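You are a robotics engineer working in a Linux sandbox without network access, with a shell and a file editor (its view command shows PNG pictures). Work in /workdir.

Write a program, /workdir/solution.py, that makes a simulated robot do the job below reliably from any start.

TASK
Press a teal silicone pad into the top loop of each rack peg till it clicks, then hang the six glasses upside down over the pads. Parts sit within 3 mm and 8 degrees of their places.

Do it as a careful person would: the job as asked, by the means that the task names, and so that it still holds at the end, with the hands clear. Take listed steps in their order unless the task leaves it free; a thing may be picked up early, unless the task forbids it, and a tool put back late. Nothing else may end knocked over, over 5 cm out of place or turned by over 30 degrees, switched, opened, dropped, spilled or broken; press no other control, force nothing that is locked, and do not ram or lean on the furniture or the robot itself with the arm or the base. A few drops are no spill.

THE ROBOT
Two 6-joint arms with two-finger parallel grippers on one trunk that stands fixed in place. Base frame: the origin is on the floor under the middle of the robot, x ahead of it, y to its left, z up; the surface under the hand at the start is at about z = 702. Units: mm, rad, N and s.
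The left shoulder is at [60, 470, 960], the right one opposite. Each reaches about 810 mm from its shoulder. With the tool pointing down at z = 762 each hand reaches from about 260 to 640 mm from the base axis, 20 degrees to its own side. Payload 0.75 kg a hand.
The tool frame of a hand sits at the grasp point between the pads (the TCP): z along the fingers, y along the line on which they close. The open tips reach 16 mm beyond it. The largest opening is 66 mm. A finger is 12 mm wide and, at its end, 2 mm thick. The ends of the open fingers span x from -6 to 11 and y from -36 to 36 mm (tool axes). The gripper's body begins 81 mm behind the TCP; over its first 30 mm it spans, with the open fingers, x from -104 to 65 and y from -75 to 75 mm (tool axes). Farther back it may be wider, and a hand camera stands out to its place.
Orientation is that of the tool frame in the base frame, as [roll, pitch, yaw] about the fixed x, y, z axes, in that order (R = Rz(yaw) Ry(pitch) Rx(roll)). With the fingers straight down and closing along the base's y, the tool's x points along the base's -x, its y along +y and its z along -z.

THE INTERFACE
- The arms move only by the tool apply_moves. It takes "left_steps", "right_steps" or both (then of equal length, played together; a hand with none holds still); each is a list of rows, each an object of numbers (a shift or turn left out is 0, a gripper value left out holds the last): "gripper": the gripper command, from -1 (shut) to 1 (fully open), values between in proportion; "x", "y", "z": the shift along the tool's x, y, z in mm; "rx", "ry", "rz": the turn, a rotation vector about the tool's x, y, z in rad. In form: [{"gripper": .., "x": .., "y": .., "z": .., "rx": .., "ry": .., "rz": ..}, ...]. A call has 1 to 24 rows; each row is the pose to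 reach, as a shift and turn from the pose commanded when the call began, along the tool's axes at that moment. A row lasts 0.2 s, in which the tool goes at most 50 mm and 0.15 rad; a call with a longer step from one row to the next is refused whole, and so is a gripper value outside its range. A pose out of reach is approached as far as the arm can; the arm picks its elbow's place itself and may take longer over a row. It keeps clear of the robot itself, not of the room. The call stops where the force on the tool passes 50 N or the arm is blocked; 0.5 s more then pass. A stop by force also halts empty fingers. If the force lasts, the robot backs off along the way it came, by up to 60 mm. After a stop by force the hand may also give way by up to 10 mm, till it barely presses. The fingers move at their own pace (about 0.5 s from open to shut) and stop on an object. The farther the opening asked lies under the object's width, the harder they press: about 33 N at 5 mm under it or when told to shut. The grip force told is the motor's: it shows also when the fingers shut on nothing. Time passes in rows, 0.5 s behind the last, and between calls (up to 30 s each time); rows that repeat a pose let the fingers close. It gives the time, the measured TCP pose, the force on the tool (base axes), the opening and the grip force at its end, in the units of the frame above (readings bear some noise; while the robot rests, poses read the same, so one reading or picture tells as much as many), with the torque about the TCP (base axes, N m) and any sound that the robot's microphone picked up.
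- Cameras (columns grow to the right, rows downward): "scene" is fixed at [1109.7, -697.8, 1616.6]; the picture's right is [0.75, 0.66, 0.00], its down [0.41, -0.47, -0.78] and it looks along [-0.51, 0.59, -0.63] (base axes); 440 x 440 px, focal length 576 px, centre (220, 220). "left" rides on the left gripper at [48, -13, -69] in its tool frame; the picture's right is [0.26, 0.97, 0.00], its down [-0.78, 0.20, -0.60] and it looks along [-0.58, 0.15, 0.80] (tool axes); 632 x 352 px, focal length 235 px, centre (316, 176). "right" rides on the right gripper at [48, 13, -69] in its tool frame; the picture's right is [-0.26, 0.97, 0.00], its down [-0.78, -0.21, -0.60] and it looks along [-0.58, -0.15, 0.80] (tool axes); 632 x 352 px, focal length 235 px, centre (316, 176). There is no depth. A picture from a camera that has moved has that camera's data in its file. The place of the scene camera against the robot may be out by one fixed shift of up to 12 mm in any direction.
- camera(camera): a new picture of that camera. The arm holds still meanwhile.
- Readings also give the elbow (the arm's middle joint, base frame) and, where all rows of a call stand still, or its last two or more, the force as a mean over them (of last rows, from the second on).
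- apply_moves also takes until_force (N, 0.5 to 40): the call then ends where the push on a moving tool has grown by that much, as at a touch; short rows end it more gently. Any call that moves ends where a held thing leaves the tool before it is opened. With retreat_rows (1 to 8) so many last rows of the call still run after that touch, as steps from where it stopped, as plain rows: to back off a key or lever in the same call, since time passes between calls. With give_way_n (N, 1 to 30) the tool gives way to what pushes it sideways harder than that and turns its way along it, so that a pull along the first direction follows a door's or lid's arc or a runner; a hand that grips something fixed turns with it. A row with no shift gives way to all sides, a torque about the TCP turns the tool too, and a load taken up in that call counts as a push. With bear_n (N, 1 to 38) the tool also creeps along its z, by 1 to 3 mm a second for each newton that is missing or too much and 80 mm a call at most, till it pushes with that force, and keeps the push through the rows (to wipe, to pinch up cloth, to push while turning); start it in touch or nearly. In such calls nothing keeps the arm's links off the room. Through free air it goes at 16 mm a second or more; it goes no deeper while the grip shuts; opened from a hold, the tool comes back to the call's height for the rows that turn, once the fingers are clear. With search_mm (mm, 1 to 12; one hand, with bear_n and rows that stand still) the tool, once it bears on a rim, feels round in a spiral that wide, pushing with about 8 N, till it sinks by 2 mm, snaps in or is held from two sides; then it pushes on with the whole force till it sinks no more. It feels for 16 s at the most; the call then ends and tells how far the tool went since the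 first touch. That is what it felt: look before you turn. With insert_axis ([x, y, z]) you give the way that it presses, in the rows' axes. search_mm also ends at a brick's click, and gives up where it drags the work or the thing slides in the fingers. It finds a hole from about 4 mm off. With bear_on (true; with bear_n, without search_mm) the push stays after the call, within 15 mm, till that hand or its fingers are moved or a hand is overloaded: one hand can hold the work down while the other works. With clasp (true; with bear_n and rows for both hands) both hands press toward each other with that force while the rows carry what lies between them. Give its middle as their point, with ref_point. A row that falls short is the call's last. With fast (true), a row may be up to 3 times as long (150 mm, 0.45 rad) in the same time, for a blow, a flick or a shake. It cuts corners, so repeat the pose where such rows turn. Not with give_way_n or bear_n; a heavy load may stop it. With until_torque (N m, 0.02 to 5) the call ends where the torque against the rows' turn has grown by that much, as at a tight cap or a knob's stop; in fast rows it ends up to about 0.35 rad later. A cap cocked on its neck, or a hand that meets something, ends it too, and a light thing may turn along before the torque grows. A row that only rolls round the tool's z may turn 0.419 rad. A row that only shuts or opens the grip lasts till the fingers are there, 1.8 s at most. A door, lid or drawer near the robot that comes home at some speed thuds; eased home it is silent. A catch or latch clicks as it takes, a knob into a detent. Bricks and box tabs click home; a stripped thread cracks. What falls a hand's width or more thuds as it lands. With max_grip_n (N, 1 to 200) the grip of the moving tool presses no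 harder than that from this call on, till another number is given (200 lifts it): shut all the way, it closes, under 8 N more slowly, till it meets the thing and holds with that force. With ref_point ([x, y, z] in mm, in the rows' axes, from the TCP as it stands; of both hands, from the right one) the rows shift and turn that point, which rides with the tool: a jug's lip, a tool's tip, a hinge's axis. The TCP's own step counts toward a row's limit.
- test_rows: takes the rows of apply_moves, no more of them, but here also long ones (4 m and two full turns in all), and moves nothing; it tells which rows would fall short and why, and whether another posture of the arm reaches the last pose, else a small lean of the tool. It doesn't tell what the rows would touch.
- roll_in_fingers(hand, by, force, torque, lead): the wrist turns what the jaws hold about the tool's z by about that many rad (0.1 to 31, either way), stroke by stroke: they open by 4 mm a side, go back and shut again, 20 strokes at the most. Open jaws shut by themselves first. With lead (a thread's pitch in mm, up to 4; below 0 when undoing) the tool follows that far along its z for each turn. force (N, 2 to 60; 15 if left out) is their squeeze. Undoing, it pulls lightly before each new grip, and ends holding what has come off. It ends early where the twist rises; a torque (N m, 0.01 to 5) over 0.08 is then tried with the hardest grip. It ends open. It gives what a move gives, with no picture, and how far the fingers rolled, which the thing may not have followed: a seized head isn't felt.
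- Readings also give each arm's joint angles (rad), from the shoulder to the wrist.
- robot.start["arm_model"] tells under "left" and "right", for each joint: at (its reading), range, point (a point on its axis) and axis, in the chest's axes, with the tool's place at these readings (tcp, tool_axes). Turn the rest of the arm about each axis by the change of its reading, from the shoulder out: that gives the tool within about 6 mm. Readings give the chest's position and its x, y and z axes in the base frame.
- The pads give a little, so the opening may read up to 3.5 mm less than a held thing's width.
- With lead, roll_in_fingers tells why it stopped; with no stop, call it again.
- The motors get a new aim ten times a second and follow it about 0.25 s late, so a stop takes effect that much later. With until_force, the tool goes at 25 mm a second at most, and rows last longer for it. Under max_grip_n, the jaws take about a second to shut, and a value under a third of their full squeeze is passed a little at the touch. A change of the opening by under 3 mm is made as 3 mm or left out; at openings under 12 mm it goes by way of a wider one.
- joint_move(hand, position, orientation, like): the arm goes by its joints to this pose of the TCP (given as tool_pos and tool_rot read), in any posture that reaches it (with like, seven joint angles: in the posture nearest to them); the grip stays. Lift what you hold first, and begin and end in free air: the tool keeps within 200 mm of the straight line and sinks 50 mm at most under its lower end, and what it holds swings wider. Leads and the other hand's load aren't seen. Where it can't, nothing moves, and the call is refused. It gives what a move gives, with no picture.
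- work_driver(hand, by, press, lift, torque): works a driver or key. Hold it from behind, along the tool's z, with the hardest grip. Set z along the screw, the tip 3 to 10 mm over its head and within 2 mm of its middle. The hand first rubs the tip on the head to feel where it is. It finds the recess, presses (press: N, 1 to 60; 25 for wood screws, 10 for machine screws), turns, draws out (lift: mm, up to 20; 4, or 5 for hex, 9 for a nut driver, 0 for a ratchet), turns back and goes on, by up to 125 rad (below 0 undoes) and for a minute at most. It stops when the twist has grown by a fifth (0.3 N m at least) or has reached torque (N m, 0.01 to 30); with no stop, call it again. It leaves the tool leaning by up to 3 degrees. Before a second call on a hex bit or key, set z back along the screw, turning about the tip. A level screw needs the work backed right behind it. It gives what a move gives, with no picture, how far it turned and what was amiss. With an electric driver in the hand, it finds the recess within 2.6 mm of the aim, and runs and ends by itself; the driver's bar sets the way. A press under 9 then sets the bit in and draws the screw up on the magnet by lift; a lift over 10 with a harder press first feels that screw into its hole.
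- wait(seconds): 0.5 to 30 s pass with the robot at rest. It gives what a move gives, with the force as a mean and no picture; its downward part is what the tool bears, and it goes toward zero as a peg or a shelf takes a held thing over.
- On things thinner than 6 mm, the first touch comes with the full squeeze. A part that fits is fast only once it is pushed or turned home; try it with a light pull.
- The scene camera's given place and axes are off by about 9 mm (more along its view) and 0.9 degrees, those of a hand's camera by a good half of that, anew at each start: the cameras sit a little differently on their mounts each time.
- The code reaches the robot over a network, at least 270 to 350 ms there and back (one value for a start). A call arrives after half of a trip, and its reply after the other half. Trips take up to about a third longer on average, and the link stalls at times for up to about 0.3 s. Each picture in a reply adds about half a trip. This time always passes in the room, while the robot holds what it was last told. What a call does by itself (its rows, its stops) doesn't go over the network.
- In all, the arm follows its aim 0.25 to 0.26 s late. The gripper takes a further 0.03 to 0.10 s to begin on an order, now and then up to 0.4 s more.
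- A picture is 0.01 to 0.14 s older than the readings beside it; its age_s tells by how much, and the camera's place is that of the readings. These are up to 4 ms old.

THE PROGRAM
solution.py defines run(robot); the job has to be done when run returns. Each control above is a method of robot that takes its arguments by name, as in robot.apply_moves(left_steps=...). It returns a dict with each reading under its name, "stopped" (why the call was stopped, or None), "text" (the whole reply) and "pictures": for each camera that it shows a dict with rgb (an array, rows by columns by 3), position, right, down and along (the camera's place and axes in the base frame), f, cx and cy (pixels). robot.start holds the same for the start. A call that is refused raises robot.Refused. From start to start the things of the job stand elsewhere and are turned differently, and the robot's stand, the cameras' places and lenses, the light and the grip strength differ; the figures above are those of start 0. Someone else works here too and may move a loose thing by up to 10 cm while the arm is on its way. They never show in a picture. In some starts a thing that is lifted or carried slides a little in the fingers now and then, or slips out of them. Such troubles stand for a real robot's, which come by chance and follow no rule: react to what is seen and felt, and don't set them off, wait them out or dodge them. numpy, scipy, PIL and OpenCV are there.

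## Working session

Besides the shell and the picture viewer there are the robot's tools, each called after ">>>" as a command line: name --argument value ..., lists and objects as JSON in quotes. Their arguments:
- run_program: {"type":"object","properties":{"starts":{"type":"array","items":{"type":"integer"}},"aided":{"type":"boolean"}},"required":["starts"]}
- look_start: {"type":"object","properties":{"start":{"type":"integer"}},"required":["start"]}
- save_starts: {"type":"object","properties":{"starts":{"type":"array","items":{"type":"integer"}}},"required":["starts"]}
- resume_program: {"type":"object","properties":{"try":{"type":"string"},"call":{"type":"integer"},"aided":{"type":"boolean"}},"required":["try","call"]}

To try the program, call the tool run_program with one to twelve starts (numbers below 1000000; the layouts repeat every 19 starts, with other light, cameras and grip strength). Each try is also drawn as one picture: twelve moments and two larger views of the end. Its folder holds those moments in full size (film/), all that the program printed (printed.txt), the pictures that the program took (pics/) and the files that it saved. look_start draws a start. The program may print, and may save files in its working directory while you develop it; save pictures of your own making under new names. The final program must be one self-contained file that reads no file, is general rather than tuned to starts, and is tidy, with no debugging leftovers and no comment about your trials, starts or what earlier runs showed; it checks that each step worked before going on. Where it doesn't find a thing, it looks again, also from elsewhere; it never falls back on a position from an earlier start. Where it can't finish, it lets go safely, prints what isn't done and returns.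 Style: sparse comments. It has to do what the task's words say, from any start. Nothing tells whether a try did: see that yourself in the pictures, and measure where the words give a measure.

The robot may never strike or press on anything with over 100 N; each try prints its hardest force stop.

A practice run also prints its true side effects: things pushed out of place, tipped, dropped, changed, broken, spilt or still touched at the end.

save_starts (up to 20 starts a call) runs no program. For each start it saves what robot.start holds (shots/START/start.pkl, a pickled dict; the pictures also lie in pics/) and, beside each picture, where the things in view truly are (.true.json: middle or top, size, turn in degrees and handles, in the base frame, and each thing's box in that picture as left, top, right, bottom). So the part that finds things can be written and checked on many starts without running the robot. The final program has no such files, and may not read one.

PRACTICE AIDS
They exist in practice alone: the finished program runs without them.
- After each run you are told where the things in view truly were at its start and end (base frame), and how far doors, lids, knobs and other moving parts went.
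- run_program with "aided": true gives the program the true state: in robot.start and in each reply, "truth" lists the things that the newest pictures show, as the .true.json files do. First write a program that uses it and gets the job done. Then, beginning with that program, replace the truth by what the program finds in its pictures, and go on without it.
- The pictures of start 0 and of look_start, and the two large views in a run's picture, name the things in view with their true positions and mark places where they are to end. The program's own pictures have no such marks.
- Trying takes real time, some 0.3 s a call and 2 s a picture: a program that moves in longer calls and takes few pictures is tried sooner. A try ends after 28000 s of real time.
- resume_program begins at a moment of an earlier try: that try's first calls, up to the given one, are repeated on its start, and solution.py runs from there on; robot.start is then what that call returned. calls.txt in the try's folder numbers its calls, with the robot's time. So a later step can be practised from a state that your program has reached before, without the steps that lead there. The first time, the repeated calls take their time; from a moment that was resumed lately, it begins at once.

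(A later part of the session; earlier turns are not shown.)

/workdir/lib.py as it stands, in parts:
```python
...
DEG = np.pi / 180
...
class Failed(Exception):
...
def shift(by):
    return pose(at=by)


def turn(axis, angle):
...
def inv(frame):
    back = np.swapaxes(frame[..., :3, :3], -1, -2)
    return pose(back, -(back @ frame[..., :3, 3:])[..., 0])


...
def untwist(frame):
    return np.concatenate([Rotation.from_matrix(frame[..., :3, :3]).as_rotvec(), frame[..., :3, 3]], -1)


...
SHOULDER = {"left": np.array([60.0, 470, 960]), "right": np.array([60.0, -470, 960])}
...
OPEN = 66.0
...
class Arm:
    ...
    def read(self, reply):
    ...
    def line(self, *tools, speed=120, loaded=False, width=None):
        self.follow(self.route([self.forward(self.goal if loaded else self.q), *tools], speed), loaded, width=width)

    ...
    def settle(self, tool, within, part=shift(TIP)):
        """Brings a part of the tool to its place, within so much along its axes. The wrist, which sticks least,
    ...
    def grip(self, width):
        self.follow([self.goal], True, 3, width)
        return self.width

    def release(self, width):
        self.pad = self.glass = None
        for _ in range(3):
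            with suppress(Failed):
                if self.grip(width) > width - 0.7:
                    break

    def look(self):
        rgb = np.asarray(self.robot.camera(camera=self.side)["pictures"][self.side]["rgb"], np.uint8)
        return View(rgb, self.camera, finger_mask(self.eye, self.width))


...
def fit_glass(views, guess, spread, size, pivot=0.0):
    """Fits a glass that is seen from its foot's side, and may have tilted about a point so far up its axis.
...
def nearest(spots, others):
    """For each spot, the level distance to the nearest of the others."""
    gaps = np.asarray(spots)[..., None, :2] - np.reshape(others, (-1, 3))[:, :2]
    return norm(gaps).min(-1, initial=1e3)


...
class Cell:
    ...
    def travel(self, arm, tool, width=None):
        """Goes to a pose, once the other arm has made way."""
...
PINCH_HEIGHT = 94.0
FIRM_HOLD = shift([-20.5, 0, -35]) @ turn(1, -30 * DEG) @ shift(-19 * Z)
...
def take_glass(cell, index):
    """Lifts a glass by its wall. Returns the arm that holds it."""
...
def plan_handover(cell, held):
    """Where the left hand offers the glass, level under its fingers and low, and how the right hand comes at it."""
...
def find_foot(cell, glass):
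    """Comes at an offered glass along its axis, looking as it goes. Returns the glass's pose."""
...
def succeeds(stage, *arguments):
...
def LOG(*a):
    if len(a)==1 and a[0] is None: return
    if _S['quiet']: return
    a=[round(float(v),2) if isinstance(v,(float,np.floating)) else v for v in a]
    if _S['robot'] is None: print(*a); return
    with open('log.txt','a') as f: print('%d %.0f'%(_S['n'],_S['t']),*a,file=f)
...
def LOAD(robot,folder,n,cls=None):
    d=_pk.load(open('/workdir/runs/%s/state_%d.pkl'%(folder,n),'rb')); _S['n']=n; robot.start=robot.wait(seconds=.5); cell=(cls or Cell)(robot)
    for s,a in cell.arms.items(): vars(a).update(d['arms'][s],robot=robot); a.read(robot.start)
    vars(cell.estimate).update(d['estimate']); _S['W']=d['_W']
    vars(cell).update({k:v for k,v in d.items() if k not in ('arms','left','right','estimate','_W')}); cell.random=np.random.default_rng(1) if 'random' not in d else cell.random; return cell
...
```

View /tmp/b.png

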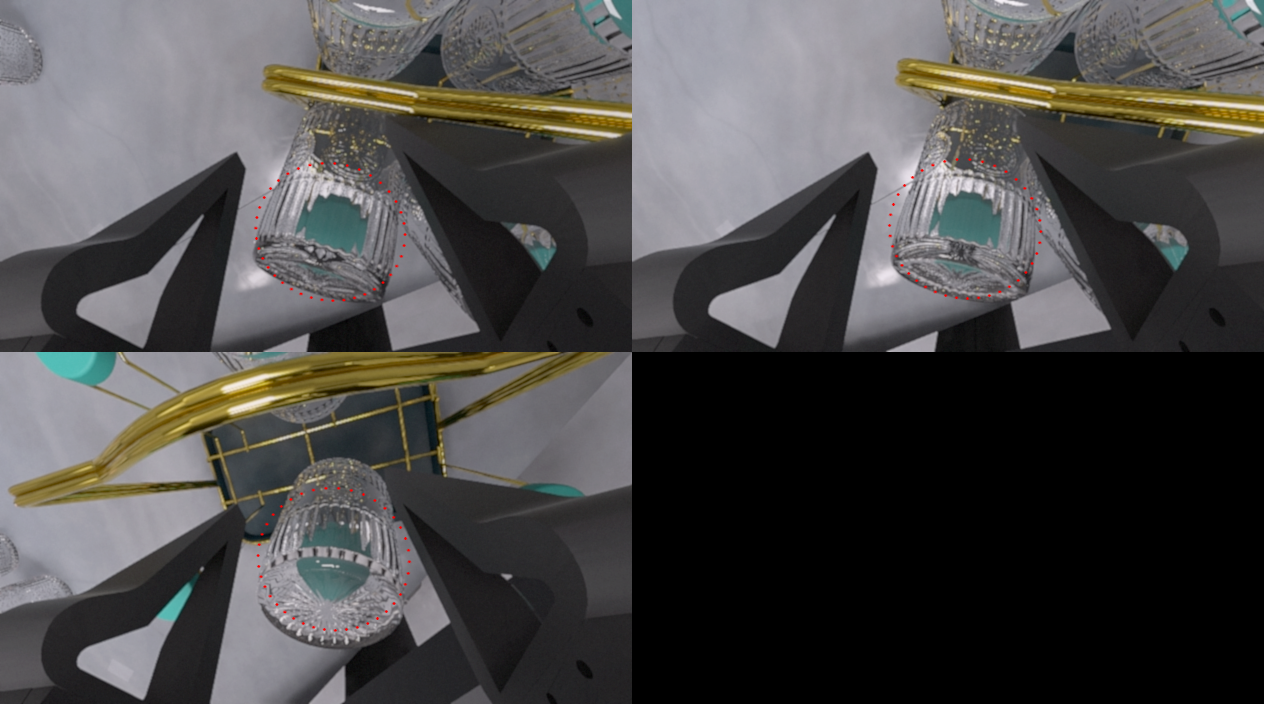

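```bash
cd /workdir && cat > t/e46.py <<'EOF'
def H(tilt,h,t): return shift([-2-.362*t,0,16-t])@turn(1,-tilt*DEG)@shift(-h*Z)
def trial(robot,cell,glass,hold,tag):
    left,right=cell.left,cell.right
    right.line(glass@shift(-35*Z)@inv(FIRM_HOLD),speed=80); v=right.look()
    for share in (.6,.35): glass,q=fit_glass([v],glass,share*np.array([.06,.06,.001,3,3,3]),cell.size,pivot=PINCH_HEIGHT)
    def st():
        r=robot.wait(seconds=.6); left.read(r); right.read(r); return right.width,(inv(right.tool@hold)@left.tool)[:3,3],right.force@(right.tool@hold)[:3,:3]
    for back in (16,0):
        tool=glass@shift(-back*Z)@inv(hold); right.line(tool,speed=30); right.settle(tool,(1.6,1,1.6+back/8),hold)
    a=st(); w=right.grip(0); b=st()
    g1,_=fit_glass([right.look()],right.tool@hold,(.015,.04,.001,2,.3,1),cell.size); d1=untwist(inv(right.tool@hold)@g1)*[57,57,57,1,1,1]
    c=st(); held=left.glass; left.release(24); left.glass=held; d=st()
    g2,_=fit_glass([right.look()],right.tool@hold,(.015,.04,.001,3,.3,1),cell.size); d2=untwist(inv(right.tool@hold)@g2)*[57,57,57,1,1,1]
    T=right.tool; G=T@hold
    right.line(G@shift(-60*Z)@inv(hold),speed=70); w2=right.width; right.line(T,speed=70)
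    LOG('TRIAL',tag,'w',w,b[0],c[0],'open',d[0],'out',w2,right.width,'dF',(b[2]-a[2]).round(),'mv',(d[1]-c[1]).round(),d1[[0,1,3,5]].round(),d2[[0,1,3,5]].round())
    if right.width<50: raise Failed('lost')
    glass=right.tool@inv(T)@g2
    left.grip(0); right.release(OPEN); right.line(right.tool@hold@shift(-25*Z)@inv(hold),speed=60)
    return glass
def series(robot,cell,holds):
    left,right=cell.left,cell.right
    take_glass(cell,np.argmin(nearest(cell.glasses,SHOULDER['left'])))
    offer,spin=plan_handover(cell,left.glass); cell.travel(left,offer@inv(left.glass))
    glass,cell.at_work=left.tool@left.glass@turn(2,spin),None
    cell.travel(right,glass@shift(-100*Z)@inv(FIRM_HOLD),width=OPEN)
    glass=find_foot(cell,glass)
    try:
        for k,g in enumerate(holds):
            glass=trial(robot,cell,glass,H(*g),g)@turn(2,(7,7,-21,7,-11,11)[k%6]*DEG)
    finally:
        left.glass=right.glass=None; right.line(glass@shift(-100*Z)@inv(FIRM_HOLD)); cell.at_work='right'
def _run(robot):
    cell=LOAD(robot,'109_start102',518)
    for k in range(2):
        if succeeds(series,robot,cell,[(30,19,51)]*10): break
EOF
python build.py t/e46.py
```

```text
(no output)
```

>>> resume_program --try "109_start102" --call 518

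```text
start 102: the program ran to its end; ended at 1480 s after 211 calls; force stops 0; side effects: drip tray was pushed out of place; glass is still touched; picture: runs/125_start102/film.png
truly, at the start (base frame, mm): embossed glass middle [473.0, 445.0, 747.0], turned 47.0 degrees; embossed glass middle [676.0, 390.0, 747.0], turned -178.0 degrees; embossed glass middle [382.0, 210.0, 747.0], turned 95.0 degrees; embossed glass middle [612.0, 133.0, 747.0], turned 13.0 degrees; embossed glass middle [651.0, 253.0, 747.0], turned 76.0 degrees; embossed glass middle [533.0, 236.0, 747.0], turned 7.0 degrees; silicone pad middle [541.0, -317.0, 703.0], turned 0.0 degrees; silicone pad middle [436.0, -158.0, 703.0], turned 127.0 degrees; silicone pad middle [285.0, -168.0, 703.0], turned -75.0 degrees; silicone pad middle [459.0, -297.0, 703.0], turned -115.0 degrees; silicone pad middle [443.0, -237.0, 703.0], turned -88.0 degrees; silicone pad middle [550.0, -384.0, 703.0], turned -99.0 degrees; glass rack middle [578.0, -60.0, 810.0], turned -83.0 degrees
truly, at the end (base frame, mm): embossed glass middle [473.0, 445.0, 747.0], turned 47.0 degrees; embossed glass middle [676.0, 390.0, 747.0], turned -178.0 degrees; embossed glass middle [332.0, 115.0, 886.0], turned 134.0 degrees; embossed glass middle [612.0, 133.0, 747.0], turned 13.0 degrees; embossed glass middle [651.0, 253.0, 747.0], turned 76.0 degrees; embossed glass middle [533.0, 236.0, 747.0], turned 7.0 degrees; silicone pad middle [427.0, -221.0, 865.0], turned 18.0 degrees; silicone pad middle [495.0, -155.0, 865.0], turned 30.0 degrees; silicone pad middle [271.0, -193.0, 865.0], turned -98.0 degrees; silicone pad middle [406.0, -63.0, 865.0], turned -70.0 degrees; silicone pad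 middle [360.0, -286.0, 865.0], turned -56.0 degrees; silicone pad middle [338.0, -129.0, 865.0], turned -24.0 degrees; glass rack middle [389.0, -169.0, 810.0], turned -136.0 degrees; drip tray middle [389.0, -168.0, 703.0], turned -137.0 degrees
truly, parts that move: left table drawer slides from 0 (shut) to 440 (open) mm: 76.9 at the start, 76.9 to 76.9 on the way, 76.9 at the end
```

```bash
cd /workdir; ./L 125 | grep -E "TRIAL|!" | cut -c1-170
```

```text
553 1162 TRIAL (30, 19, 51) w 63.4 63.3 63.3 open 60.8 out 60.4 60.3 dF [-1. -1. 2.] mv [-1. -6. -0.] [1. -0. 0. -0.] [0. -0. -4. 1.]
573 1198 TRIAL (30, 19, 51) w 63.8 63.8 63.8 open 63.8 out 63.3 63.3 dF [-1. 0. 1.] mv [0. -2. -0.] [0. 0. 3. -1.] [1. 0. 3. -1.]
591 1230 TRIAL (30, 19, 51) w 63.8 63.8 63.8 open 63.8 out 63.8 63.8 dF [-1. -0. 4.] mv [-0. -3. -1.] [0. -1. 2. -1.] [0. -1. 2. -1.]
610 1264 TRIAL (30, 19, 51) w 63.8 63.8 63.8 open 63.8 out 63.8 63.8 dF [-0. 1. 2.] mv [0. -5. -1.] [0. -1. 1. -0.] [1. -1. 1. -0.]
628 1297 TRIAL (30, 19, 51) w 62.7 62.7 62.7 open 62.4 out 60.4 60.4 dF [-2. -1. 3.] mv [1. -3. -1.] [-0. -1. 2. -0.] [1. -1. 2. -0.]
648 1333 TRIAL (30, 19, 51) w 63.0 63.0 63.0 open 63.0 out 62.8 62.8 dF [0. -0. -1.] mv [-0. -1. 0.] [1. 0. 2. -0.] [1. -0. 2. -0.]
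669 1370 TRIAL (30, 19, 51) w 63.6 63.6 63.6 open 63.6 out 63.6 63.6 dF [-1. 0. 1.] mv [-0. -0. -0.] [-0. -1. 2. 1.] [0. -1. 2. 1.]
688 1404 TRIAL (30, 19, 51) w 61.9 61.9 61.9 open 61.9 out 61.8 61.8 dF [-1. 0. 2.] mv [0. -2. -1.] [1. -1. 1. 0.] [1. -1. 1. -0.]
706 1436 TRIAL (30, 19, 51) w 63.8 63.8 63.8 open 63.8 out 63.6 63.6 dF [-0. -1. 0.] mv [-2. -4. -1.] [-0. -1. 2. -0.] [0. -1. 2. 0.]
725 1471 TRIAL (30, 19, 51) w 61.9 61.9 61.9 open 61.0 out 60.8 60.8 dF [0. 0. 3.] mv [1. -3. 0.] [1. -1. -0. -0.] [-1. -1. -2. -0.]
```

```bash
cd /workdir && wc -l src/*.py && cat src/k_glasses.py
```

```text
  132 src/a_geometry.py
  200 src/b_arm.py
  129 src/c_image.py
  191 src/d_rack.py
   65 src/e_pad.py
  164 src/f_glass.py
   49 src/g_room.py
  271 src/h_cell.py
  229 src/i_pads.py
  162 src/j_slide.py
  256 src/k_glasses.py
   70 src/l_fallen.py
  110 src/z_run.py
 2028 total
# ---- Handling glasses. They are wider than the fingertips open, so the left hand takes them by the wall, and the
# right hand by the foot, slantwise and deep between its fingers, where these stand farther apart.

PEG_ORDER = (1, 4, 0, 2, 3, 5)
PINCH_HEIGHT = 94.0
FIRM_HOLD = shift([-20.5, 0, -35]) @ turn(1, -30 * DEG) @ shift(-19 * Z)
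SLIM_HOLD = shift([-19.4, 0, -32]) @ turn(1, -25 * DEG) @ shift(-11 * Z)  # fits between two hung glasses


def rim_grips(cell, spot):
    """Tool poses that pinch an upright glass's wall, and how far each of them leans along it, camera up."""
    spin, lean, flip = grid(SPINS[::2], np.array([0, 18, 30, 40, 50, 60]) * DEG, [np.pi / 2, -np.pi / 2]).T
    wall = shift(spot) @ turn(2, spin) @ shift(cell.size * np.array([39.6, 0, PINCH_HEIGHT])) @ turn(1, np.pi + 0.07)
    inset = np.c_[np.full(len(lean), -1.5), 0 * lean, 6 * np.sin(lean) - 4]
    return wall @ turn(2, flip) @ turn(1, lean) @ shift(inset), lean


def find_rim(cell, arm, spot, least):
    """Where a hand's camera sees a glass stand, near a spot, or None."""
    view = arm.look()
    found = spot_glasses([view], spot - 110, spot + 110, cell.table, cell.size, 0.75, 0)
    LOG('  rim', spot, [(f[0] - spot, round(float(f[1]), 2)) for f in found[:2]])
    KEEP('rim', view=view, guess=shift(spot), size=cell.size, table=cell.table)
    return next((other for other, score in found if score > least and nearest(other, cell.glasses) > 50), None)


def go_over_glass(cell, spot):
    """Brings a hand over a glass. Returns its arm and the tool pose that pinches the glass's wall."""
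    tools, lean = rim_grips(cell, spot)
    for arm in (cell.left, cell.right):
        grip = cell.choose_low(arm, tools, 30, 50 * lean)
        if grip is not None:
            LOG('glass', spot, arm.side, 'lean', angle_between(grip[:3, 2], -Z) / DEG)
            cell.travel(arm, shift(60 * Z) @ grip, width=OPEN)
            return arm, grip
    raise Failed("a glass stands where no hand can get at it")


def take_glass(cell, index):
    """Lifts a glass by its wall. Returns the arm that holds it."""
    spot = cell.glasses.pop(index)
    for _ in range(3):
        arm, grip = go_over_glass(cell, spot)
        seen = find_rim(cell, arm, spot, 0.27)
        if seen is None:
            raise Failed("a glass isn't where it was seen")
        moved, spot = seen - spot, seen
        if norm(moved) < 12:
            break
    else:
        raise Failed("a glass isn't made out")
    grip = shift(moved) @ grip
    TRUE('embossed', spot + 52 * Z)
    with arm.dip():
        for height in (32, 1.5):
            arm.line(shift(height * Z) @ grip, speed=50, width=30)
            seen = find_rim(cell, arm, spot, 0.2)
            if seen is not None and norm(seen - spot) > 8:
                raise Failed("a glass has moved")
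        arm.settle(grip, (2.5, 1.2, 2))
        arm.glass = inv(arm.tool) @ shift(spot)
        arm.glass[1, 3] = place(inv(grip), spot)[1]
        arm.grip(0)
    LOG('  pinch', arm.width)
    if arm.width < 1.2:
        raise Failed("a glass wasn't gripped")
    return arm


def plan_handover(cell, held):
    """Where the left hand offers the glass, level under its fingers and low, and how the right hand comes at it."""
    left, right, pinch = cell.left, cell.right, heading_of(inv(held)[:3, 3])
    spins = pinch + np.array([-96, -84, 84, 96]) * DEG
    x, y, heading, dip, spin = grid([280, 320, 370], [0, 60, 120], range(60, 121, 10), [-15, 0, 15], spins).T
    for up in (170, 205, 250, 320, 400):
        offers = pose(aim(heading * DEG, dip * DEG, np.pi - pinch), np.c_[x, y, np.full(len(x), cell.table + up)])
        poses = [(right, offers @ turn(2, spin) @ shift(-back * Z) @ inv(FIRM_HOLD)) for back in (0, 50, 100)]
        poses.append((left, offers @ inv(held)))
        ease = np.min([arm.leeway(tools) for arm, tools in poses], 0)
        twisted = np.nan_to_num(np.abs(right.inverse(poses[0][1])[:, [3, 5]]).sum(1))
        order = np.argsort(0.03 * twisted - np.minimum(ease, 0.45))[:(ease > 0.3).sum()]
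        for some in np.array_split(order, 8):
            room = np.min([cell.room(arm, tools[some]) for arm, tools in poses], 0)
            for best in some[room > 35]:
                LOG('handover', x[best], y[best], up, heading[best], dip[best], ease[best], left.inverse(poses[3][1][best]), right.inverse(poses[0][1][best]))
                return offers[best], spin[best]
    raise Failed("there is no room to hand a glass over")


def find_foot(cell, glass):
    """Comes at an offered glass along its axis, looking as it goes. Returns the glass's pose."""
    arm, views = cell.right, []
    for back in (100, 70, 35):
        arm.line(glass @ shift(-back * Z) @ inv(FIRM_HOLD), speed=60)
        views.append(arm.look())
        KEEP('offer', view=views[-1], guess=glass, size=cell.size)
        for share in (back / 90, 0.35):
            spread = share * np.array([0.06, 0.06, 0.001, 3, 3, 3])
            glass, quality = fit_glass(views, glass, spread, cell.size, pivot=PINCH_HEIGHT)
        LOG('  foot', back, untwist(inv(arm.tool @ FIRM_HOLD @ shift(back * Z)) @ glass) * [57, 57, 57, 1, 1, 1], quality)
        if quality < 0.36:
            raise Failed("an offered glass isn't made out")
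    return glass


def grip_foot(arm, glass, hold):
    for back in (16, 0):
        tool = glass @ shift(-back * Z) @ inv(hold)
        arm.line(tool, speed=30)
        arm.settle(tool, (1.6, 1, 1.6 + back / 8), hold)
    LOG('  at', untwist(inv(arm.tool @ hold) @ glass) * [57, 57, 57, 1, 1, 1])
    if not 55 < arm.grip(0) < OPEN - 0.8:
        LOG('  width', arm.width)
        arm.release(OPEN)
        raise Failed("the right hand doesn't get hold of a glass")
    LOG('  gripw', arm.width)
    arm.glass = hold


def hand_over(cell):
    left, right = cell.left, cell.right
    offer, spin = plan_handover(cell, left.glass)
    cell.travel(left, offer @ inv(left.glass))
    LOG('  offered', left.width)
    glass, cell.at_work = left.tool @ left.glass @ turn(2, spin), None
    cell.travel(right, glass @ shift(-100 * Z) @ inv(FIRM_HOLD), width=OPEN)
    with right.dip(-glass[:3, 2]):
        grip_foot(right, find_foot(cell, glass), FIRM_HOLD)
        left.release(24)
    cell.at_work = left.side
    LOG('  taken', right.width)
    if right.width < 50:
        raise Failed("a glass has slipped between the hands")


def check_glass(cell, view):
    arm = cell.right
    seen, quality = fit_glass([view], arm.tool @ arm.glass, (0.015, 0.04, 0.001, 2, 0.3, 1), cell.size)
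    LOG('  held', untwist(inv(arm.tool @ min((FIRM_HOLD, SLIM_HOLD), key=lambda h: abs(h - arm.glass)[2, 3])) @ seen) * [57, 57, 57, 1, 1, 1], quality, arm.width)
    KEEP('ingrip', view=view, guess=arm.tool @ arm.glass, size=cell.size, spread=(0.015, 0.04, 0.001, 2, 0.3, 1))
    if arm.width < 50:
        raise Failed("a glass has left the right hand")
    arm.glass = inv(arm.tool) @ seen
    return seen


def stance(cell, peg, hold):
    """How a glass hangs, in the rack's frame: turned so that this hold keeps off the handle and other glasses."""
    arm, turns = cell.right, SPINS / 4
    places = cell.hanging(peg) @ turn(2, np.pi * (LOOPS[peg, 0] > 0) + turns)
    tools = cell.rack @ places @ inv(hold)
    room = cell.room(arm, tools, points=cell.obstacles(arm, but=peg))
    best = cell.choose(arm, tools, room, 8 * np.abs(turns) - 5 * np.clip(room, -3, 10), least=-3, plenty=10)
    if best is None:
        raise Failed("a peg is out of reach")
    LOG('stance', peg, turns[best] / DEG, room[best], arm.leeway(tools[best]))
    return places[best]


def go_over_peg(cell, peg, hanging, hold):
    """Brings the right hand over a peg, a little outward, where the fingertips can pass the rack's handle."""
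    x, y, _ = LOOPS[peg]
    LOG('hang', peg)
    cell.travel(cell.right, cell.rack @ shift([9 * np.sign(x), 0.035 * y, 120]) @ hanging @ inv(hold), OPEN)


@contextmanager
def under_handle(arm):
    """Takes the fingertips down past the rack's handle, and afterwards back up the same way."""
    with arm.dip():
        for tool in shift(np.outer([-40, -78], Z)) @ arm.tool:
            arm.line(tool, speed=55)
            if arm.tool[2, 3] > tool[2, 3] + 8:
                raise Failed("the hand is held up on its way down to a peg")
        try:
            yield
        finally:
            arm.line(tool)


def let_go_at(cell, peg, glass):
    arm = cell.right
    arm.rise(3, speed=20)
    arm.settle(shift(1.8 * Z) @ glass @ shift(cell.drift) @ inv(arm.glass), (0.6, 0.6, 1), arm.glass)
    LOG('  drop', (inv(glass) @ arm.tool @ arm.glass)[:3, 3], cell.drift[:2])
    cell.hung[peg] = np.inf
    arm.release(OPEN)
    arm.rise(14, speed=40)


def centre_glass(cell, peg, glass, limits):
    """Takes a peg's glass up again and again till it is no farther off its pad than the limit.
    Returns the pose that it should have."""
    arm = cell.right
    for limit in limits + (np.inf,):
        arm.line(shift(37 * Z) @ glass @ inv(SLIM_HOLD), speed=60)
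        view = arm.look()
        KEEP('hung', view=view, guess=glass, size=cell.size, spread=(0.02, 0.02, 0.001, 2, 2, 2))
        seen, quality = fit_hung_glass(view, glass, cell.size)
        off = pad_under(view, seen, cell.size) if quality > 0.35 else None
        LOG('  hung', seen[:3, 3] - glass[:3, 3], seen[:2, 2] / DEG, quality, 'off', None if off is None else off @ seen[:3, :2])
        CHECK(peg, seen, off)
        if off is None and peg in cell.hung:
            raise Failed("a hung glass isn't made out")
        if off is None:
            break
        if cell.hung.get(peg) == np.inf:
            cell.drift = np.clip(cell.drift + 0.5 * np.clip(off @ seen[:3, :3], -3, 3), -3, 3)
        cell.hung[peg], glass = norm(off), pose(glass, seen[:3, 3] + off)
        if norm(off) < limit:
            break
        cell.regrips += 1
        grip_foot(arm, seen, SLIM_HOLD)
        del cell.hung[peg]
        check_glass(cell, arm.look())
        let_go_at(cell, peg, glass)
    return glass


def hang_glass(cell, peg):
    """Hangs the glass in the right hand over a pad."""
    arm, firm, slim = cell.right, stance(cell, peg, FIRM_HOLD), stance(cell, peg, SLIM_HOLD)
    for _ in range(3):
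        go_over_peg(cell, peg, firm, arm.glass)
        held, view = arm.glass, arm.look()
        check_glass(cell, view)
        TRUE('embossed', place(arm.tool @ arm.glass, 52 * Z), angle_between((arm.tool @ arm.glass)[:3, 2], Z) / DEG)
        if norm((arm.glass - held)[:3, 3]) < 2.5:
            break
    goal = cell.sight_rack(arm, view) @ firm
    with under_handle(arm):
        arm.line(shift(12 * Z) @ goal @ inv(arm.glass), speed=70)
        arm.lower(goal @ inv(arm.glass))
        LOG('  down', (arm.tool @ arm.glass)[:3, 3] - goal[:3, 3], (arm.forward(arm.goal) @ arm.glass)[2, 3] - goal[2, 3], arm.force)
        view = arm.look()
        glass = check_glass(cell, view)
        off = pad_under(view, glass, cell.size)
        CHECK(peg, glass, off)
        arm.relax()
        if norm((glass - goal)[:3, 3]) > 10:
            raise Failed("a glass doesn't come to rest on its pad")
        goal = goal if off is None else pose(goal, glass[:3, 3] + off)
        let_go_at(cell, peg, goal)
        goal = centre_glass(cell, peg, goal @ inv(firm) @ slim, (1.5, 1.5, 1.7, 1.9, 2.1))
    LOG('  nudged', (goal - cell.rack @ slim)[:2, 3])
    if norm((goal - cell.rack @ slim)[:2, 3]) > 4:
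        cell.seek_rack()


def inspect_peg(cell, peg):
    """Centres the glass on a peg if need be. Tells whether there is one."""
    hanging = stance(cell, peg, SLIM_HOLD)
    go_over_peg(cell, peg, hanging, SLIM_HOLD)
    with under_handle(cell.right):
        centre_glass(cell, peg, cell.rack @ hanging, (2.1, 2.0, 2.2, 2.5))
    return peg in cell.hung
```

```bash
cd /workdir && cat src/z_run.py src/l_fallen.py src/f_glass.py
```

```text
# ---- The job

def hang_next_glass(cell, failures):
    free = [peg for peg in PEG_ORDER if peg not in cell.hung]
    if not free:
        cell.regrips = 0
        return all(inspect_peg(cell, peg) for peg in PEG_ORDER) and not cell.regrips
    if cell.right.glass is None:
        if failures and inspect_peg(cell, free[0]):  # a glass that slipped may have fallen onto its peg
            return False
        fetch_glass(cell, failures)
    if cell.right.glass is not None:
        hang_glass(cell, free[0])
    return False


def fetch_glass(cell, failures):
    """Gets a glass into the right hand, or else a step nearer to that."""
    if cell.glasses:
        arm = take_glass(cell, np.argsort(nearest(cell.glasses, SHOULDER["left"]))[failures % len(cell.glasses)])
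        if arm is cell.left and angle_between(arm.tool[:3, 2], -Z) < 24 * DEG:
            hand_over(cell)
        else:
            set_aside(cell, arm)
    elif failures and cell.fallen:
        retrieve_glass(cell, cell.fallen.pop(failures % len(cell.fallen)))
    else:
        raise Failed("a glass wasn't found")


def empty_hands(cell, keep_glass=False):
    for arm in cell.arms.values():
        if arm.width < 1.2:
            arm.pad = arm.glass = None
        if arm.pad is not None or arm.glass is not None and not (keep_glass and arm.holds_foot):
            set_aside(cell, arm)


def recover(cell):
    near = cell.arms[cell.at_work or "right"].tool[:3, 3]
    empty_hands(cell, keep_glass=True)
    with suppress(Failed):
        cell.seek_rack()
    if cell.right.glass is None:
        cell.survey(near=near)


def persist(cell, step):
    """Repeats a step till it reports the end. After a failure the table is looked over anew."""
    failures = 0
    for _ in range(40):
        SAVE(cell, step.__name__)
        try:
            if failures:
                recover(cell)
            if step(cell, failures):
                return
            failures = 0
        except Failed as reason:
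            LOG('FAILED', reason)
            failures += 1
            if failures > 6:
                raise
    raise Failed("the work doesn't come to an end")


def fill_rack(cell, views):
    cell.survey(views)
    for step in (clear_way, bring_rack, fit_next_pad, hang_next_glass):
        persist(cell, step)


def park(cell):
    for arm in cell.arms.values():
        cell.travel(arm, rest_pose(arm))


def succeeds(stage, *arguments):
    try:
        stage(*arguments)
    except Failed as reason:
        print("Broke off a step:", reason)
        return False
    return True


def work(cell):
    """The rack is drawn near to be filled. Things that it hems in there can be got at once it is back in its place."""
    first_views, cell.home = cell.calibrate(), cell.rack
    LOG(gauge(cell))
    for views in (first_views, []):
        filled = succeeds(fill_rack, cell, views)
        persist(cell, return_rack)
        if filled:
            break


def run(robot):
    cell = Cell(robot)
    succeeds(work, cell)
    succeeds(park, cell)
    LOG('END', np.array(list(cell.hung.values())))
    FINAL()
    missing = {"pads aren't in": 6 - len(cell.padded), "glasses aren't hung": 6 - len(cell.hung),
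               "glasses may hang off the middle of their pads": sum(off > 3 for off in cell.hung.values())}
    for what, count in missing.items():
        if count:
            print(f"Not done: {count} {what}")
    if cell.home is not None and apart(cell.home, cell.rack) > 47:
        print("Not done: the rack isn't back in its place")
# ---- Glasses that have slipped and fallen

def plan_raising(cell, glass):
    """An arm and its tool poses: down before a lying glass's mouth, in over its wall, and up with it till it stands."""
    spot, share = np.r_[place(glass, GLASS_HEIGHT / 2 * Z)[:2], cell.table + 4], np.linspace(0, 1, 7)[:, None]
    rising = tipped_glass(spot, heading_of(glass[:3, 2]) + share * SPINS[9::9], LYING * (1 - share), cell.size)
    coming = np.array([shift(110 * Z) @ glass @ shift(29 * Z), glass @ shift(29 * Z), glass])
    stages, grips = np.vstack([np.broadcast_to(coming[:, None], rising[:3].shape), rising]), rim_grips(cell, 0 * Z)[0]
    tools = (stages[:, :, None] @ grips[place(glass @ grips, TIP)[:, 2] > cell.table + 22]).reshape(10, -1, 4, 4)
    for arm in (cell.left, cell.right):
        steady = (np.abs(np.diff(arm.inverse(tools), axis=0)) < 0.9).all((0, 2))
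        ways = tools[:, steady & (arm.leeway(tools).min(0) > 0.1)]
        room = np.min([cell.room(arm, stage, 30) for stage in ways], 0)
        if (room > 6).any():
            merit = np.minimum(room, 25) - 15 * ways[:, :, 2, 2].max(0) - 2 * np.ptp(arm.inverse(ways), 0).sum(1)
            return arm, ways[:, np.argmax(np.where(room > 6, merit, -np.inf))]
    return None


def raise_glass(cell, arm, tools):
    LOG('raise', arm.side, angle_between(tools[:, :3, 2], -Z) / DEG)
    cell.travel(arm, tools[0], width=30)
    with arm.dip():
        with suppress(Failed):
            arm.line(*tools[1:3], speed=45)
            if arm.grip(0) > 1.2:
                arm.line(*tools[3:], speed=60)
                arm.lower(shift(-2 * Z) @ tools[-1])
            else:
                arm.line(tools[1], speed=45)
        LOG('  raised', arm.width)
        arm.release(30)


def pull_glass(cell, glass):
    """Draws a lying glass along foot first, with the open fingers set astride it."""
    flip, lean = grid([0, np.pi], np.arange(-45, 46, 15) * DEG).T
    top, pull = shift(place(glass, 20 * Z) + 22 * Z), shift(glass[:3, 2] * [-90, -90, 0])
    tools = top @ turn(2, heading_of(glass[:3, 2]) + flip) @ turn(1, np.pi + lean) @ shift(-TIP)
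    for arm in (cell.left, cell.right):
        room = np.min([cell.room(arm, move @ tools, 60) for move in (shift(60 * Z), np.eye(4), pull)], 0)
        best = cell.choose(arm, tools, room, 100 * np.abs(lean))
        if best is not None and off_rack(cell.rack, (pull @ glass)[:3, 3]) > 30:
            LOG('pull', arm.side, lean[best] / DEG)
            cell.travel(arm, shift(60 * Z) @ tools[best], width=55 * cell.size)
            with arm.dip():
                arm.line(shift(8 * Z) @ tools[best], speed=50)
                arm.lower(shift(4 * Z) @ tools[best])
                return arm.line(pull @ shift(-3 * Z) @ arm.forward(arm.goal), speed=30, loaded=True)
    raise Failed("a glass lies where no hand can get at it")


def take_upturned_glass(cell, glass):
    arm = cell.right
    tool = cell.choose_low(arm, glass @ turn(2, SPINS) @ inv(FIRM_HOLD), OPEN)
    if tool is None:
        raise Failed("a glass stands where no hand can get at it")
    cell.travel(arm, shift(100 * Z) @ tool, width=OPEN)
    with arm.dip():
        grip_foot(arm, find_foot(cell, tool @ FIRM_HOLD), FIRM_HOLD)


def retrieve_glass(cell, glass):
    """Takes a glass that is upside down; stands one up that lies on its side, or else draws it into the open."""
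    if glass[2, 2] < -0.5:
        take_upturned_glass(cell, glass)
    elif plan := plan_raising(cell, glass):
        raise_glass(cell, *plan)
    else:
        pull_glass(cell, glass)
# ---- Glasses: the origin is the middle of the foot, z points to the mouth

GLASS_HEIGHT, GLASS_RIM, GLASS_BASE = 104.0, 40.3, 11.0
LYING = 86.5 * DEG


def wall_radius(height):
    return 34.2 + 0.067 * height


def line_field(image, sigma):
    """Rows that give, times (1, cos 2a, sin 2a), how clearly a dark line with its normal at angle a passes a pixel."""
    soft = blur(np.log(image + 12), sigma)
    xx, xy, yy = (cv2.Sobel(soft, cv2.CV_32F, i, 2 - i) * sigma ** 2 / 4 for i in (2, 1, 0))
    return np.dstack([xx + yy, xx - yy, 2 * xy]) / (2 * np.sqrt(xx ** 2 + 2 * xy ** 2 + yy ** 2) + 0.03)[..., None]


def rim_votes(view, corner, shape, step, radius):
    """For a level grid of places: how well a rim there shows in this view, and how much of it isn't hidden."""
    local = inv(view.camera) @ np.c_[[0, step, 0, 0], [step, 0, 0, 0], np.r_[corner, 1]]
    warp = np.c_[FOCAL * np.eye(3)[:, :2], np.r_[CENTRE, 1]] @ local[:3]
    flat, shown = (cv2.warpPerspective(image, warp, shape[::-1], flags=cv2.INTER_LINEAR | cv2.WARP_INVERSE_MAP)
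                   for image in (grey(view.rgb), np.float32(~view.hidden)))
    rows, columns = np.ogrid[:shape[0], :shape[1]]
    x, y, height = (view.camera[:3, 3] - corner) / step
    shown *= (np.hypot(rows - x, columns - y) < 1.6 * height) & (warp[2, 0] * columns + warp[2, 1] * rows > -warp[2, 2])
    shown = cv2.erode(shown, np.ones((5, 5)))
    field = line_field(flat, 1.5 / step) * shown[..., None]
    rows, columns = np.mgrid[-1:1:(2 * int(radius / step) + 5) * 1j, -1:1:(2 * int(radius / step) + 5) * 1j]
    band = np.maximum(1 - np.abs(np.hypot(rows, columns) * (len(rows) // 2) - radius / step), 0)
    band, angle = band / band.sum(), 2 * np.arctan2(rows, columns)
    votes = sum(cv2.filter2D(field[..., i], -1, band * wave) for i, wave in enumerate((1, np.cos(angle), np.sin(angle))))
    return votes, cv2.filter2D(shown, -1, band)


def spot_glasses(views, low, high, table, size, step=1.5, slack=3.0):
    """Feet of upright glasses between two corners on the table, with their scores, the clearest first."""
    corner, shape = np.r_[low[:2], table + size * (GLASS_HEIGHT - 1)], tuple(np.int32(np.subtract(high, low)[:2] / step))
    votes, shown = 0, 0.3
    for view in views:
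        more, seen = rim_votes(view, corner, shape, step, size * GLASS_RIM)
        votes = votes + seen * cv2.dilate(more, np.ones((2 * int(slack / step) + 1,) * 2))
        shown = shown + seen ** 2
    score = blur(votes / shown, 0.5 + slack / step / 2)
    peaks = np.argwhere((score == ndimage.maximum_filter(score, int(100 / step))) & (score > 0.15))
    found = [(np.r_[corner[:2] + step * peak, table], score[tuple(peak)]) for peak in peaks]
    return sorted(found, key=lambda f: -f[1])


def edge_field(rgb):
    """Rows that give, times (cos 2a, sin 2a), how clearly an edge with its normal at angle a passes a pixel."""
    soft = blur(np.log(grey(rgb) + 12), 0.7)
    x, y = (cv2.Scharr(soft, cv2.CV_32F, i, 1 - i) / 32 for i in (1, 0))
    return np.dstack([x * x - y * y, 2 * x * y]) / (blur(x * x + y * y, 1.2) + 0.02 ** 2)[..., None]


def glass_lines(eye):
    """Rows of point, tangent and weight: the star under the foot, the foot's edge and the outline as seen from eye."""
    def wall(angles, heights):
        return np.c_[np.cos(angles) * wall_radius(heights), np.sin(angles) * wall_radius(heights), heights]

    rows = [np.c_[ring(r, 3.5, 2 * r), ring(1, 0, 2 * r), [0.5] * (2 * r)] for r in (5, 8, 11, 14, 18)]
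    rows.append(np.c_[ring(34.75, 5.25, 120), np.cross(Z, ring(1, 0, 120)), np.ones(120)])
    half = np.arccos(np.clip(wall_radius(eye[2]) / norm(eye[:2]), -1, 1))
    if half > 0.4:
        angles = heading_of(eye) + np.linspace(-half, half, 30)
        rim = wall(angles, np.full(30, GLASS_HEIGHT))
        rows.append(np.c_[rim, unit(np.cross(Z, rim)), np.ones(30)])
        for side in (wall(angle, np.linspace(12, 100, 20)) for angle in angles[[0, -1]]):
            rows.append(np.c_[side, unit(np.gradient(side, axis=0)), np.full(20, 0.7)])
    return np.vstack(rows)


def fit_glass(views, guess, spread, size, pivot=0.0):
    """Fits a glass that is seen from its foot's side, and may have tilted about a point so far up its axis.
    Returns its pose and how well its lines show."""
    def posed(steps):
        return guess @ shift(pivot * Z) @ twist(steps) @ shift(-pivot * Z)

    def score(steps, sigma):
        total, shown = -0.5 * norm(steps / spread) ** 2, 20
        for camera, edges, lines in seen:
            pixels, normals = across(inv(posed(steps)) @ camera, size * lines[:, :3], lines[:, 3:6])
            field, (x, y) = sample(blur(edges, sigma), pixels), np.moveaxis(normals, -1, 0)
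            weights = in_view(pixels) * lines[:, 6]
            total = total + ((field[..., 0] * (x * x - y * y) + field[..., 1] * 2 * x * y) * weights).sum(1)
            shown = shown + weights.sum(1)
        return total, shown

    seen = [(v.camera, edge_field(v.rgb), glass_lines(place(inv(guess), v.camera[:3, 3]) / size)) for v in views]
    step = search([lambda d, s=s: score(d, s)[0] for s in (3, 2.5, 2, 1.5, 1.2, 1, 1, 1)], spread, 400)
    return posed(step), np.divide(*score(step[None], 1))[0]


def fit_hung_glass(view, guess, size):
    rough, _ = fit_glass([view], guess, (0.001, 0.001, 0.001, 9, 9, 0.1), size)
    fits = [fit_glass([view], first, (0.008, 0.008, 0.001, 2, 2, 1), size)
            for first in (guess, shift(-1.5 * Z) @ rough, shift(2 * Z) @ rough)]
    return max(fits, key=lambda fit: fit[1])


def pad_under(view, glass, size):
    """The way from a glass's axis to the pad that shows through its foot, or None."""
    camera, colour = inv(glass) @ view.camera, teal(view.rgb)
    foot = project(camera, np.vstack([ring(r, 10.2, 3 * r) for r in range(2, 29, 2)]))
    low, high = np.percentile(sample(colour, foot[None]), (20, 88))
    colour = blur(np.float32(np.clip(4 * (colour - low) / max(high - low, 0.12) - 2, -1, 1)), 1)
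    offsets = grid(np.arange(-14, 14, 0.35), np.arange(-14, 14, 0.35), [0])
    rings = size * np.vstack([ring(r, 10.2, 40) for r in range(14, 20)])
    inner, outer = np.split(project(camera, offsets[:, None] + rings), 2, 1)
    shown = in_view(inner) & in_view(outer)
    score = ((sample(colour, inner) - sample(colour, outer)) * shown).sum(1) / (2 * shown.sum(1) + 10)
    LOG('   under', score.max()) if score.max() < 0.5 else 0
    return glass[:3, :3] @ offsets[score > 0.95 * score.max()].mean(0) if score.max() > 0.3 else None


def grain(view):
    """Near 1 where the picture shows a fine colourless pattern such as a glass's, near -1 elsewhere."""
    corners = cv2.cornerMinEigenVal(blur(np.log(grey(view.rgb) + 25), 0.7), 3)
    rough, colour = blur(np.sqrt(np.maximum(corners, 1e-9)), 1), blur(balanced(view.rgb), 2)
    level = 2 * np.log(rough / np.hypot(np.percentile(rough[~view.hidden], 40), 0.012))
    return np.float32(np.clip(np.minimum(level, 3 - 20 * np.ptp(colour, 2) / (colour.max(2) + 20)), -1, 1) * ~view.hidden)


def tipped_glass(spot, heading, tilt, size):
    """A glass that touches the table, with its middle over a spot."""
    half = size * GLASS_HEIGHT / 2
    middle = spot + np.multiply.outer(half * np.abs(np.cos(tilt)) + size * wall_radius(0) * np.sin(tilt), Z)
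    return shift(middle) @ turn(2, heading) @ turn(1, tilt) @ shift(-half * Z)


def spot_grainy(views, table):
    """Spots on the table over which all views show a fine pattern, the clearest first."""
    spots, total, shown = grid(np.arange(190, 830, 10), np.arange(-500, 750, 10), [table]), 0, 10
    for view in views:
        pixels = project(view.camera, spots[:, None] + np.vstack([ring(15, 60, 4), ring(30, 38, 12)]))
        near = norm((spots - view.camera[:3, 3])[:, None, :2]) < 330
        weights = in_view(pixels) * near * sample(np.float32(~view.hidden), pixels)
        total, shown = total + (sample(grain(view), pixels) * weights).sum(1), shown + weights.sum(1)
    score = (total / shown).reshape(64, -1)
    score = np.where(score == ndimage.maximum_filter(score, 11), score, 0).ravel()
    LOG('  grainy', np.c_[spots[:, :2], score][np.argsort(-score)[:(score > 0.1).sum()]].round(2).tolist())
    return spots[np.argsort(-score)[:(score > 0.25).sum()]]


def fit_fallen_glass(view, spot, size):
    """Fits a glass on its side or upside down. Returns its spot, its pose and how well its outline holds the grain."""
    image, outline = grain(view), size * np.vstack([ring(wall_radius(h) + 2, h, 24) for h in (-1, GLASS_HEIGHT + 1)])

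    def contrast(glass):
        hull = cv2.convexHull(np.int32(project(inv(glass) @ view.camera, outline)))
        inside = cv2.fillConvexPoly(np.zeros(image.shape, np.uint8), hull, 1)
        return cv2.mean(image, inside)[0] - cv2.mean(image, cv2.dilate(inside, np.ones((15, 15))) - inside)[0] / 3

    def fit(heading, tilt):
        def posed(steps):
            return tipped_glass(spot + steps * [1, 1, 0], heading + steps[..., 2], tilt, size)

        step = search([lambda steps: np.array([contrast(glass) for glass in posed(steps)])] * 8, (20, 20, 0.5), 250)
        return spot + step * [1, 1, 0], posed(step), contrast(posed(step))

    fits = [fit(heading, LYING) for heading in SPINS[::18]] + [fit(0, np.pi)]
    LOG('  lying', *[np.r_[f[0][:2], heading_of(f[1][:3, 2]) / DEG, f[2]] for f in fits])
    return max(fits, key=lambda f: f[2])
```

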